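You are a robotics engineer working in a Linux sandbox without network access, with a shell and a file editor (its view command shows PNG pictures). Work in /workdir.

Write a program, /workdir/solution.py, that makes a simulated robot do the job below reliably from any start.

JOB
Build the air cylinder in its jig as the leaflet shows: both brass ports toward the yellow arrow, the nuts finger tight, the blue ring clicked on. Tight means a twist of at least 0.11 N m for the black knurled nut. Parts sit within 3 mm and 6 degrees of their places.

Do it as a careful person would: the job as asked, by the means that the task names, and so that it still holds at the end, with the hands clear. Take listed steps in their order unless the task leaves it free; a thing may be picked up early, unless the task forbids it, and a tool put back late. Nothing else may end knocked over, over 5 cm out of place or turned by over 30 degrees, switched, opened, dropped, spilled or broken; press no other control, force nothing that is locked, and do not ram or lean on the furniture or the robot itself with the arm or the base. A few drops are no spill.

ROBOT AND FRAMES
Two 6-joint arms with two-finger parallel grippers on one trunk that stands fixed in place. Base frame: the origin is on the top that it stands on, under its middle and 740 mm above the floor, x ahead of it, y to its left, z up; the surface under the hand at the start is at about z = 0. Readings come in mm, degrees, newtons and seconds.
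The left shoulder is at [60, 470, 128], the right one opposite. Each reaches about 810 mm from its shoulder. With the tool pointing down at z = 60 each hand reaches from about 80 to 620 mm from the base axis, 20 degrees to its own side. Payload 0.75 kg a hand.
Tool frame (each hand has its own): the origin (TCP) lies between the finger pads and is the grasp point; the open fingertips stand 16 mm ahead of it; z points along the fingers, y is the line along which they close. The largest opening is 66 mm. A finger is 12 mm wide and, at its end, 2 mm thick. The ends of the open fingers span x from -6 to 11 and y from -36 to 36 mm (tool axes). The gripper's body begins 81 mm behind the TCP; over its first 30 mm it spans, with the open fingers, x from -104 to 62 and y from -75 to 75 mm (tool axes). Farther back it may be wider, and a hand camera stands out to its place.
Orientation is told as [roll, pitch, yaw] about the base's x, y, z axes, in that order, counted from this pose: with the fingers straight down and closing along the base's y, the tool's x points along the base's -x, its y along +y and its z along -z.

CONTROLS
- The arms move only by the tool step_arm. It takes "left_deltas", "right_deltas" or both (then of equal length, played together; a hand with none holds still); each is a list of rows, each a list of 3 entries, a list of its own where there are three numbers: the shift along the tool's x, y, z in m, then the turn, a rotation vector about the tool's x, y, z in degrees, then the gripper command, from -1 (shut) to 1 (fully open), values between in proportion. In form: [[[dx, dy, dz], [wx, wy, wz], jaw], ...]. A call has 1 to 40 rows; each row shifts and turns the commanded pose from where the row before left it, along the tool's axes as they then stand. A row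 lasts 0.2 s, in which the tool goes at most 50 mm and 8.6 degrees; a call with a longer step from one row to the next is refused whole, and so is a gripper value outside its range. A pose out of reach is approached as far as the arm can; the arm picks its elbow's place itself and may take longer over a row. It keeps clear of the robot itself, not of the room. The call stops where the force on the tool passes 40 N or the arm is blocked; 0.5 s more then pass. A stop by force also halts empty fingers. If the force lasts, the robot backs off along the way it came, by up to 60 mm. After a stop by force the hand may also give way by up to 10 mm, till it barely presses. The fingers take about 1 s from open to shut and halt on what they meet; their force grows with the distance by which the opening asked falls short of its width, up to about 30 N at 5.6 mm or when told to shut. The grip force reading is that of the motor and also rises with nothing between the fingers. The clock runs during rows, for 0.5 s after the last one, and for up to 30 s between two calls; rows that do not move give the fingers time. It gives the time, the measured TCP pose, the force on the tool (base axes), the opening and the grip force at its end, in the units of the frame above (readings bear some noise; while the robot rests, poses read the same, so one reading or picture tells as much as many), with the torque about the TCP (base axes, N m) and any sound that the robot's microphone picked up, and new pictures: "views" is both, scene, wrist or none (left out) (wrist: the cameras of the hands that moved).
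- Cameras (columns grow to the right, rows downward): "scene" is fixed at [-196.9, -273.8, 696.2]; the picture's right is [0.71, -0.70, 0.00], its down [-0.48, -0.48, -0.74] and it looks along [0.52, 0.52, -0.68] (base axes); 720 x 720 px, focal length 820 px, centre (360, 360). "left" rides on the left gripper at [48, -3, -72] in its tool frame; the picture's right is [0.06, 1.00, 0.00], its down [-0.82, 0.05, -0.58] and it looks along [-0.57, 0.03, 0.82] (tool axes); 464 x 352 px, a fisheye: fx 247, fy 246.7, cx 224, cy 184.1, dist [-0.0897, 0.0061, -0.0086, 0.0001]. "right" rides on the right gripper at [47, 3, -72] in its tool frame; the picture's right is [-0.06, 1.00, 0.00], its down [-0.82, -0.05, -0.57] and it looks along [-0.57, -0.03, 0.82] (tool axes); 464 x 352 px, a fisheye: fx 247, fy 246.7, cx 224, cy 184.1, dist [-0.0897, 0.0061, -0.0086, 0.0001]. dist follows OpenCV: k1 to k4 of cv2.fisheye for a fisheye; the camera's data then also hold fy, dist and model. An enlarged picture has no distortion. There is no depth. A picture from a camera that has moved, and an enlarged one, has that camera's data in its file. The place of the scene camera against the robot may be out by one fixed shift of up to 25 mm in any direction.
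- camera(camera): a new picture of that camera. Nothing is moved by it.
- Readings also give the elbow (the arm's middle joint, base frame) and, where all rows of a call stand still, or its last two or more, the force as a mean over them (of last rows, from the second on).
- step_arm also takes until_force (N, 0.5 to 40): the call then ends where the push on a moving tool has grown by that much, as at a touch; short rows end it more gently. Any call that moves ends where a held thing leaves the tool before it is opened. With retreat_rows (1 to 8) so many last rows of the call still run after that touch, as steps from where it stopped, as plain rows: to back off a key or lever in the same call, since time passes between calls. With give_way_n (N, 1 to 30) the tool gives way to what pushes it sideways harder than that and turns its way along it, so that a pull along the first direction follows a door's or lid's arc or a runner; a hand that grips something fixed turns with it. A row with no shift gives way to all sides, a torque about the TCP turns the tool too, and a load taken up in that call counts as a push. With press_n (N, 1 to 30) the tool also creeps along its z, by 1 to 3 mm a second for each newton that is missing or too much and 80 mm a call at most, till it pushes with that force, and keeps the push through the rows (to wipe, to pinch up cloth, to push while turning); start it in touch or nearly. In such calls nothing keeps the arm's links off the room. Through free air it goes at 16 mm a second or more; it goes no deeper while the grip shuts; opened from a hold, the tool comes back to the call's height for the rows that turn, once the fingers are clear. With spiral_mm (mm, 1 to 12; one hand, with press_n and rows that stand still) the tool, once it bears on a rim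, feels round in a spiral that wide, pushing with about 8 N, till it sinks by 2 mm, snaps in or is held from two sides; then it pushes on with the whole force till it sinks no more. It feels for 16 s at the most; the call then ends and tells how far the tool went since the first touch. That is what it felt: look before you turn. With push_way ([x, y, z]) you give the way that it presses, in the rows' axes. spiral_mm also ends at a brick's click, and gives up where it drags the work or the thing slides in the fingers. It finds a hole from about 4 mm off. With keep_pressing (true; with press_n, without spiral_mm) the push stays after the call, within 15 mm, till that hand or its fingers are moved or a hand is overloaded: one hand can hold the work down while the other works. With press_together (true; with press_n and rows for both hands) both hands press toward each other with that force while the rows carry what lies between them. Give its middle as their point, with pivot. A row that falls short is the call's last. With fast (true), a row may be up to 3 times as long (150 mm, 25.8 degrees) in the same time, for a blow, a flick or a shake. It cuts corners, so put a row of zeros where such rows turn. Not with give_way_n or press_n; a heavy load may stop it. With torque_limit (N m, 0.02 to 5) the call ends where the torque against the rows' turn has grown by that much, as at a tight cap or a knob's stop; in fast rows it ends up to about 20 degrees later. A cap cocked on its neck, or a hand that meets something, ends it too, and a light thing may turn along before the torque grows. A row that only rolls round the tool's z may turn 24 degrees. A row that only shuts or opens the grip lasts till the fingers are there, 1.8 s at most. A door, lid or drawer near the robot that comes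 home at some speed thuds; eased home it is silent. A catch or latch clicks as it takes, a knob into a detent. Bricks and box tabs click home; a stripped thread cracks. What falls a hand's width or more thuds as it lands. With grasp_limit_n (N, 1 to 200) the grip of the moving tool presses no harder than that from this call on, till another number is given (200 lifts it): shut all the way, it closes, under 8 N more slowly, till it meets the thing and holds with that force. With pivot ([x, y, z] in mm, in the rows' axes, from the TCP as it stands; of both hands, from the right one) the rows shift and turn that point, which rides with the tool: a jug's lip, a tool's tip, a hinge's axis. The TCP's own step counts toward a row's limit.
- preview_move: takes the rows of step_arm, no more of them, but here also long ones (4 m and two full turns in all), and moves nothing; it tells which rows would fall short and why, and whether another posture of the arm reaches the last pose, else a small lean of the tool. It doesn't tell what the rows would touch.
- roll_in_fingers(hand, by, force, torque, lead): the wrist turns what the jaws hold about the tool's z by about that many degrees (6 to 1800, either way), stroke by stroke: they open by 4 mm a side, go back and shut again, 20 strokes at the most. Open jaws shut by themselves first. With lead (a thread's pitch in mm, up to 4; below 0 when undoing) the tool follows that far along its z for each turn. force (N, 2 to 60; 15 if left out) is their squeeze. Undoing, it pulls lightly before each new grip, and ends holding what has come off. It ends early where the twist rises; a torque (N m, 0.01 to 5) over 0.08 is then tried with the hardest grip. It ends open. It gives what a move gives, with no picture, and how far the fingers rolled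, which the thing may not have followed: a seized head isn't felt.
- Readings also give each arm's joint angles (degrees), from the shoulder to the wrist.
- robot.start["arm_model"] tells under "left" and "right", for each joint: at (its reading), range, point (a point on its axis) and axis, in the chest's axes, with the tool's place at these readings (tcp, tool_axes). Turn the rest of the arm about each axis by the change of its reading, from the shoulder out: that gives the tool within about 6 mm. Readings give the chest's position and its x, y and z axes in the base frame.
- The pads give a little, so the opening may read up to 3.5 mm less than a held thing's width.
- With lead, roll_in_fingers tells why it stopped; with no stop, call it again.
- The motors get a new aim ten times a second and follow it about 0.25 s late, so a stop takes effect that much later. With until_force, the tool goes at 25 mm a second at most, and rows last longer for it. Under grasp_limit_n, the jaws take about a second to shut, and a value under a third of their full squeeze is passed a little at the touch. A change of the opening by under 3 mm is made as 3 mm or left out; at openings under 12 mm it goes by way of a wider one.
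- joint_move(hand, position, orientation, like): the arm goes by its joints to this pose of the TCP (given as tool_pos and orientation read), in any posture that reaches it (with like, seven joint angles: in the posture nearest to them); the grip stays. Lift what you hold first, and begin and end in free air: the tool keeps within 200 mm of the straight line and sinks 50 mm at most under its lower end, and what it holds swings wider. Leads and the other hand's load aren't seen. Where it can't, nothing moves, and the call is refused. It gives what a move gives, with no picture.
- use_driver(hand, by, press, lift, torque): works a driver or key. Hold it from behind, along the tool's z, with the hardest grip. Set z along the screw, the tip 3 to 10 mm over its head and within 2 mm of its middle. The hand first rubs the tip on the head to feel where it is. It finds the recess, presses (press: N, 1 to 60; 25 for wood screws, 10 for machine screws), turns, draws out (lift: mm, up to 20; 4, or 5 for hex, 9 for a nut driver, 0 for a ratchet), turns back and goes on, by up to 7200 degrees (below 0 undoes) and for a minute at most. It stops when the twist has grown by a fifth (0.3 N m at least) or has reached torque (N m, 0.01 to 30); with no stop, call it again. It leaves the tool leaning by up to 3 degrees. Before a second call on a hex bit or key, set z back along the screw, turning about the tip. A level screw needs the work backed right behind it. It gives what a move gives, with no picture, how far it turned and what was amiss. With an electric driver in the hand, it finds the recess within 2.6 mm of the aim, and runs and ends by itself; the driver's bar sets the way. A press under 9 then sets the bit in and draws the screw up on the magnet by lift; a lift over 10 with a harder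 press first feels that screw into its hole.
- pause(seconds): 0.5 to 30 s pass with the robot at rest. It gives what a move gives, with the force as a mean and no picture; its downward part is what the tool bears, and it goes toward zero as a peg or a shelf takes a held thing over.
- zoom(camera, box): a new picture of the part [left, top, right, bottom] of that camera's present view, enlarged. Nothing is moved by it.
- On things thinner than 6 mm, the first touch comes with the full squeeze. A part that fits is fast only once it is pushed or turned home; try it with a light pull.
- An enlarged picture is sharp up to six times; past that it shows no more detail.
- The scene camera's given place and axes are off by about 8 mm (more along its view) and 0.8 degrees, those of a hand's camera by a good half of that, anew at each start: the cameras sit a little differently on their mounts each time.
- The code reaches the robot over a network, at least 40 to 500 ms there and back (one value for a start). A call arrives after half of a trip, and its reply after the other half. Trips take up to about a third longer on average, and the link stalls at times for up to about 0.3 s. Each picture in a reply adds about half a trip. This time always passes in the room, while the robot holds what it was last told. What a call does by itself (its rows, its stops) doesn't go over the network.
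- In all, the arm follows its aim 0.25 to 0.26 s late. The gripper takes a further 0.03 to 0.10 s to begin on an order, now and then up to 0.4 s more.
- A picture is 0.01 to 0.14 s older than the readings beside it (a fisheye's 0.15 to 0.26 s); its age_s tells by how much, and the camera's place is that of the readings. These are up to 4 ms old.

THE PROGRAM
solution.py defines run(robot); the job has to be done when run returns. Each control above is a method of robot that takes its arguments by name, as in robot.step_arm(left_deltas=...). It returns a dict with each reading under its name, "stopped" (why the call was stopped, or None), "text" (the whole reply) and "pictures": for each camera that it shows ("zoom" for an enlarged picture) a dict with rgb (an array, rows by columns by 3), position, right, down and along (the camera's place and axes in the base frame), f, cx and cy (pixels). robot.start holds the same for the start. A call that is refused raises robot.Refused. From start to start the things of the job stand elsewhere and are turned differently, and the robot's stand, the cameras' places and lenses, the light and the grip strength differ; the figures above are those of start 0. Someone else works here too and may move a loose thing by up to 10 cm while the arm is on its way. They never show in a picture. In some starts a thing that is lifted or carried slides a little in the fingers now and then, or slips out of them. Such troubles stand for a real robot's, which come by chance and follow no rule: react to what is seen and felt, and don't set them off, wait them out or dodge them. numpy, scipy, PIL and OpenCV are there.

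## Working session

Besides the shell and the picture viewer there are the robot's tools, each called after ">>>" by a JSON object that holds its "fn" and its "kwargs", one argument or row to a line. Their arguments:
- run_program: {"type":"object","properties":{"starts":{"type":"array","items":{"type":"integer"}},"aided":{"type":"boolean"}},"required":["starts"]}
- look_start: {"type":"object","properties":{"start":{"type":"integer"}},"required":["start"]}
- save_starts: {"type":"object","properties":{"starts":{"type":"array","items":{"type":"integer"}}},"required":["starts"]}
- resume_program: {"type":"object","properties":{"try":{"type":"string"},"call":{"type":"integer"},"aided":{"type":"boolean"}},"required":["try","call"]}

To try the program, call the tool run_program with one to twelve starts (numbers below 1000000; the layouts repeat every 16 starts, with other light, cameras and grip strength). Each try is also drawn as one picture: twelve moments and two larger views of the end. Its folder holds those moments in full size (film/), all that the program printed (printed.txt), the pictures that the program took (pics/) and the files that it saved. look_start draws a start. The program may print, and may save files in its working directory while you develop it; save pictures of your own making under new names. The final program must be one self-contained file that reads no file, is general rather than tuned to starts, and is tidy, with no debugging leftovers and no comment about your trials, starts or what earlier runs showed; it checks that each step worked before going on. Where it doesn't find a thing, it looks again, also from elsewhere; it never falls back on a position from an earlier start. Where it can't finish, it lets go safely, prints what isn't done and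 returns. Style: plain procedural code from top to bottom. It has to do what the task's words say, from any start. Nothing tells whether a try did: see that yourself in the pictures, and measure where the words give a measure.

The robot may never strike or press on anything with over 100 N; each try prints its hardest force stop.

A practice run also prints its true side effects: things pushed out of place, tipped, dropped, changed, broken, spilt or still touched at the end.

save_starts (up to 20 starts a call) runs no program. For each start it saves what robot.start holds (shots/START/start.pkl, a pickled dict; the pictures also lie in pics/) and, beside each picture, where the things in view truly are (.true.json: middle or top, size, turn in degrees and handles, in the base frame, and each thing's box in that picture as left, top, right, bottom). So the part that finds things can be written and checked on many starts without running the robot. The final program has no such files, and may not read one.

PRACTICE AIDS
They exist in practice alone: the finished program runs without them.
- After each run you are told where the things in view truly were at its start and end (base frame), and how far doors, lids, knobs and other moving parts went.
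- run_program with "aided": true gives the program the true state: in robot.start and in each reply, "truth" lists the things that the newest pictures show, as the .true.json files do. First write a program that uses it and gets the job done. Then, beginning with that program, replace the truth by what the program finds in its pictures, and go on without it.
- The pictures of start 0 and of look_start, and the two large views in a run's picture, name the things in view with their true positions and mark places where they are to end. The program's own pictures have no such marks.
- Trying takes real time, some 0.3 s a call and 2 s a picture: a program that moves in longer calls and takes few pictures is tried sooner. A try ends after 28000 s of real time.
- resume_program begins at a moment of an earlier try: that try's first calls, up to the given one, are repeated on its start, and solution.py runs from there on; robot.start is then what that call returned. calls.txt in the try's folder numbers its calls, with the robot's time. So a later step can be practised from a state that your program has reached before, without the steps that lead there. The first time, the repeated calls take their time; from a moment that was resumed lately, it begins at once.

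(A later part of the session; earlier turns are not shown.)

```bash
cd /workdir && cut -c1-150 runs/019_start4/log.txt | head -40; echo; grep -v peek runs/021_start2/log.txt | cut -c1-140 | head -30; cat dev/x_two.py; cat dev/x_ring.py; cat dev/x_nut3.py
```

```text
[517] open F [0.7, -0.3, -0.4] T [-0.03, -0.01, -0.02] gap 33.8 q6 15.9 [210.3  31.6 148.3] left joints allow a turn about the tool's z of: [160.0, -1
[517]    peek 0 [] [([202.0, 35.0, 70.0], -90.0, 0)] [([204.0, 35.0, 131.0], -142.0, 0)]
[523]    settle left 1 [ 0.11 -0.72 -0.24] 0.13
[524]    peek 1 [] [([202.0, 35.0, 70.0], -90.0, 0)] [([204.0, 35.0, 131.0], -142.0, 0)]
[526] push 0 ['stopped', 'text', 'time', 'chest position', 'chest axes', 'truth', 'pictures'] F [0.6, 0.7, -0.2] T [0.04, 0.06, -0.03] gap 18.9 q6 15.
[527] push 1  F [1.1, -2.8, 0.6] T [0.08, 0.08, 0.01] gap 18.9 q6 15.7 [210.3  28.6 157.3] left joints allow a turn about the tool's z of: [160.0, -19
[527]    peek 2 [] [([202.0, 35.0, 70.0], -90.0, 0)] [([204.0, 35.0, 131.0], -142.0, 0)]
[528] push 2  F [2.0, -2.5, 2.5] T [0.05, 0.02, -0.07] gap 18.9 q6 15.7 [210.2  28.5 156.1] left joints allow a turn about the tool's z of: [160.0, -1
[530] push 3  F [0.9, -3.1, 7.1] T [0.14, 0.07, -0.04] gap 18.9 q6 15.7 [210.3  28.3 155.8] left joints allow a turn about the tool's z of: [160.0, -1
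[530]    peek 3 [] [([202.0, 35.0, 70.0], -90.0, 0)] [([204.0, 35.0, 131.0], -142.0, 0)]
[531] push 4  F [1.2, -4.0, 8.3] T [0.08, 0.01, -0.04] gap 18.9 q6 15.7 [210.2  28.1 155.9] left joints allow a turn about the tool's z of: [160.0, -1
[532] push 5  F [1.0, -3.1, 9.2] T [0.11, 0.09, -0.06] gap 18.9 q6 15.7 [210.2  28.1 155.9] left joints allow a turn about the tool's z of: [160.0, -1
[532]    peek 4 [] [([202.0, 35.0, 70.0], -90.0, 0)] [([204.0, 35.0, 131.0], -142.0, 0)]
[534] push 6  F [0.8, -1.9, 10.7] T [0.13, 0.05, -0.05] gap 18.9 q6 15.7 [210.1  28.1 155.9] left joints allow a turn about the tool's z of: [160.0, -
[535] push 7  F [1.6, -1.3, 12.2] T [0.15, 0.04, -0.04] gap 18.9 q6 15.7 [210.1  28.1 155.9] left joints allow a turn about the tool's z of: [160.0, -
[535]    peek 5 [] [([202.0, 35.0, 70.0], -90.0, 0)] [([204.0, 34.0, 131.0], -142.0, 0)]
[537] push 8  F [0.3, -1.0, 13.4] T [0.2, 0.06, -0.01] gap 18.9 q6 15.7 [210.1  28.  155.9] left joints allow a turn about the tool's z of: [160.0, -1
[538] push 9  F [0.8, -0.1, 14.8] T [0.18, 0.07, -0.08] gap 18.9 q6 15.7 [210.   28.  155.8] left joints allow a turn about the tool's z of: [160.0, -
[538]    peek 6 [] [([202.0, 35.0, 70.0], -90.0, 0)] [([204.0, 34.0, 131.0], -142.0, 0)]
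[540] push 10  F [0.7, 0.9, 16.1] T [0.21, 0.06, -0.04] gap 18.9 q6 15.6 [210.   27.8 155.8] left joints allow a turn about the tool's z of: [160.0, -
[541] push 11  F [0.3, 2.1, 19.2] T [0.24, 0.17, 0.0] gap 18.9 q6 15.7 [209.8  28.4 154.8] left joints allow a turn about the tool's z of: [160.0, -19
[541]    peek 7 [] [([202.0, 35.0, 70.0], -90.0, 0)] [([204.0, 34.0, 130.0], -142.0, 0)]
[542] push 12  F [-0.4, 2.3, 19.9] T [0.23, 0.18, -0.03] gap 18.9 q6 15.7 [209.8  28.3 154.7] left joints allow a turn about the tool's z of: [160.0, 
[544] push 13  F [-1.2, 3.2, 21.1] T [0.32, 0.2, -0.06] gap 18.9 q6 15.7 [209.9  28.1 154.8] left joints allow a turn about the tool's z of: [160.0, -
[544]    peek 8 [] [([202.0, 35.0, 70.0], -90.0, 0)] [([204.0, 34.0, 130.0], -142.0, 0)]
[545] push 14  F [-1.8, 3.0, 23.4] T [0.28, 0.26, -0.02] gap 18.9 q6 15.7 [209.9  27.9 154.9] left joints allow a turn about the tool's z of: [160.0, 
[547] push 15  F [-0.1, 4.1, 24.2] T [0.32, 0.25, -0.09] gap 18.9 q6 15.6 [209.8  27.9 154.9] left joints allow a turn about the tool's z of: [160.0, 
[547]    peek 9 [] [([202.0, 35.0, 70.0], -90.0, 0)] [([204.0, 34.0, 130.0], -142.0, 0)]
[548] push 16  F [-1.0, 2.2, 26.3] T [0.34, 0.3, -0.08] gap 18.9 q6 15.6 [209.7  27.9 154.9] left joints allow a turn about the tool's z of: [160.0, -
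[549] push 17  F [-0.3, 3.7, 28.7] T [0.36, 0.25, -0.1] gap 18.9 q6 15.6 [209.6  27.7 155.2] left joints allow a turn about the tool's z of: [160.0, -
[549]    peek 10 [] [([202.0, 34.0, 70.0], -90.0, 0)] [([204.0, 33.0, 130.0], -142.0, 0)]
[551] push 18  F [-0.5, 3.8, 31.6] T [0.45, 0.32, -0.14] gap 18.9 q6 15.6 [209.6  27.3 155.2] left joints allow a turn about the tool's z of: [160.0, 
[552] push 19  F [-1.4, 4.2, 32.9] T [0.4, 0.33, -0.09] gap 18.9 q6 15.6 [209.7  27.1 155.4] left joints allow a turn about the tool's z of: [160.0, -
[552]    peek 11 [] [([202.0, 34.0, 70.0], -90.0, 1)] [([204.0, 33.0, 130.0], -142.0, 1)]
[552] time: 552.2
left_tool_pos: [206.8, 34.2, 151.2]
left_orientation: [-0.2, -2.1, -86.5]
left_contact_force: [-1.4, 4.2, 32.9]
left_mean force: [-0.82, 4.54, 32.8]
left_torque: [0.4, 0.33, -0.09]

[689] hard [0.22, 0.11, 0.16, 0.18, 0.17, 0.24] F [0.7, -1.7, 0.7] T [-0.09, 0.0, 0.24] gap 14.8 q6 102.1 [284.3 102.6 144.2] left joints al
[697] hard [0.21, 0.15, 0.11, 0.16, 0.16, 0.15] F [1.3, -2.0, 1.3] T [0.0, 0.03, 0.15] gap 14.4 q6 102.2 [283.9 102.7 145.3] left joints all
[705] hard [0.22, 0.22, 0.11, 0.17, 0.18, 0.16] F [0.2, -0.4, 4.2] T [0.01, -0.05, 0.16] gap 14.4 q6 102.4 [282.4 102.  146.8] left joints a
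[713] hard [0.21, 0.25, 0.17, 0.19, 0.15, 0.19] F [0.7, -0.6, 4.1] T [0.12, 0.07, 0.19] gap 14.4 q6 102.3 [281.6 101.7 145.7] left joints al
[721] hard [0.19, 0.24, 0.17, 0.11, 0.2, 0.17] F [0.8, -1.9, 2.5] T [0.09, 0.02, 0.17] gap 14.4 q6 102.5 [282.6 101.9 145.8] left joints all
[729] hard [0.14, 0.25, 0.22, 0.11, 0.2, 0.21] F [-1.3, -0.1, -0.3] T [-0.09, -0.01, 0.21] gap 14.4 q6 102.2 [281.9 101.9 146.5] left joints
[737] hard [0.17, 0.21, 0.21, 0.17, 0.14, 0.22] F [0.8, -0.2, 3.9] T [0.11, 0.01, 0.22] gap 14.4 q6 102.4 [280.5 101.1 146. ] left joints al
exec(open("/workdir/dev/x_util.py").read())
def adopt(robot):
    L = pickle.load(open(RUN + "/log.pkl", "rb")); ARM.update(L["arm"]); WORLD.update(L["world"]); DEV["live"] = True
def run(robot):
    global RUN
    robot = Counted(robot); RUN = "/workdir/runs/019_start4" if robot.start["time"] < 600 else "/workdir/runs/017_start2"; adopt(robot)
    hand, goal, work, seat = WORLD["x"]
    try:
        if "019" in RUN:
            tool = work @ seat @ at(z=17) @ DOWN @ inv(at(4.6, 0, 16))
            glide(robot, hand, tool, 4, shiver=True); set_jaws(robot, hand, 36)
            tool = work @ seat @ at(z=3) @ DOWN @ inv(at(2.5, 0, 16))
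            glide(robot, hand, tool, 4, shiver=True); settle(robot, hand, tool, .8, 1); set_jaws(robot, hand, 0)
            for k in range(3):
                glide(robot, hand, raised(tool, 2 * k + 2), 2); peek(robot, hand, goal); dev_print(ARM[hand]["force"], tool_pose(hand)[2, 3], truth_near("front cap", WORLD["jig"][:2, 3]))
        else:
            for rep in range(7):
                rows_call(robot, hand, [[Z, Z, J(24)]] + [[[.0038 * (1 - np.cos(8 * DEG)), .0038 * np.sin(8 * DEG), 0], [0, 0, -8], J(24)]] * 6 + [[Z, Z, -1]])
                T = []
                for k in range(6):
                    r = rows_call(robot, hand, [[[.0038 * (1 - np.cos(8 * DEG)), -.0038 * np.sin(8 * DEG), 0], [0, 0, 8], -1]]); T.append(r[hand + "_torque"][2])
                show(r, hand, f"hard {T}"); peek(robot, hand, goal)
    except Trouble as e: print("Trouble", e)
    finally:
        dev_save()
exec(open("/workdir/dev/x_util.py").read())
def run(robot):
    robot = Counted(robot); dev_resume("/workdir/runs/013_start4/snap_frontcap.pkl")
    try:
        part = WORLD["parts"][4]; kind = "ring"
        goals = [WORLD["work"] @ at(0, 0, SEAT["ring"], k * np.pi / 2) for k in range(4)]
        hand, hold, part["pose"], goal = plan(part, part["pose"], goals, 180, (0, 10, -10))
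        dev_print("plan", hand, goal[:3, 3], yaw_of(goal) / DEG, 180 - tilt_of(hold) / DEG)
        seat = inv(WORLD["work"]) @ goal
        pick_up(robot, hand, part, hold)
        work = WORLD["work"]; DEV["tag"] = "ring"
        travel(robot, hand, work @ raised(seat, PISTON_TOP + 14 - seat[2, 3]) @ inv(part["in hand"]), 25)
        work = line_up(robot, hand, part, seat, work, PISTON_TOP + 8, 1.5)
        lower(robot, hand, part, seat, work, 140, 3)
        work = line_up(robot, hand, part, seat, work, 140, .6)
        lower(robot, hand, part, seat, work, 122, 3)
        peek(robot, hand, goal)
        WORLD["x"] = (hand, goal, work, seat); dev_snap("ring")
        for k in range(14):
            r = rows_call(robot, hand, [[[0, 0, .002], Z, -1], [Z, Z, -1], [Z, Z, -1]]); show(r, hand, f"push {k}")
            if k % 2: peek(robot, hand, goal)
            if "click" in r["text"] or r["stopped"]: break
        peek(robot, hand, goal)
    except Trouble as e: print("Trouble", e)
    finally:
        dev_save()
exec(open("/workdir/dev/x_util.py").read())
def rows_call(robot, hand, rows, **o):
    r = robot.step_arm(**{hand + "_deltas": rows}, **o); take_readings(r)
    for s, w, j in rows: ARM[hand]["command"] = ARM[hand]["command"] @ nudge([*np.multiply(s, 1000), *np.multiply(w, DEG)])
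    ARM[hand]["jaw"] = rows[-1][2]
    return r
def lag(hand):
    return round(offset(inv(forward(hand, ARM[hand]["q"])) @ ARM[hand]["command"], np.eye(4))[5] / DEG, 2)
def run(robot):
    robot = Counted(robot); dev_resume("/workdir/runs/014_start2/snap_nut.pkl")
    hand, goal, work, seat = WORLD["x"]; DEV["tag"] = "roll"
    J = lambda g: 2 * g / 66 - 1
    Z = [0, 0, 0]
    try:
        for k in range(27):
            rows = [] if k == 0 else [[Z, Z, J(23)]] + [[Z, [0, 0, -22.5], J(23)]] * 4 + [[[0, 0, .00025], Z, J(23)], [Z, Z, J(13)]]
            rows += [[Z, [0, 0, 22.5], J(13 if k else 0)]] * 4
            r = rows_call(robot, hand, rows)
            show(r, hand, f"stroke {k} lag {lag(hand)} grip {r[hand + '_grasp_force']}")
            if k % 6 == 0 or k > 21: peek(robot, hand, goal)
            if k == 22: dev_snap("k22")
        dev_snap("down")
    except Trouble as e: print("Trouble", e)
    finally:
        dev_save()
```

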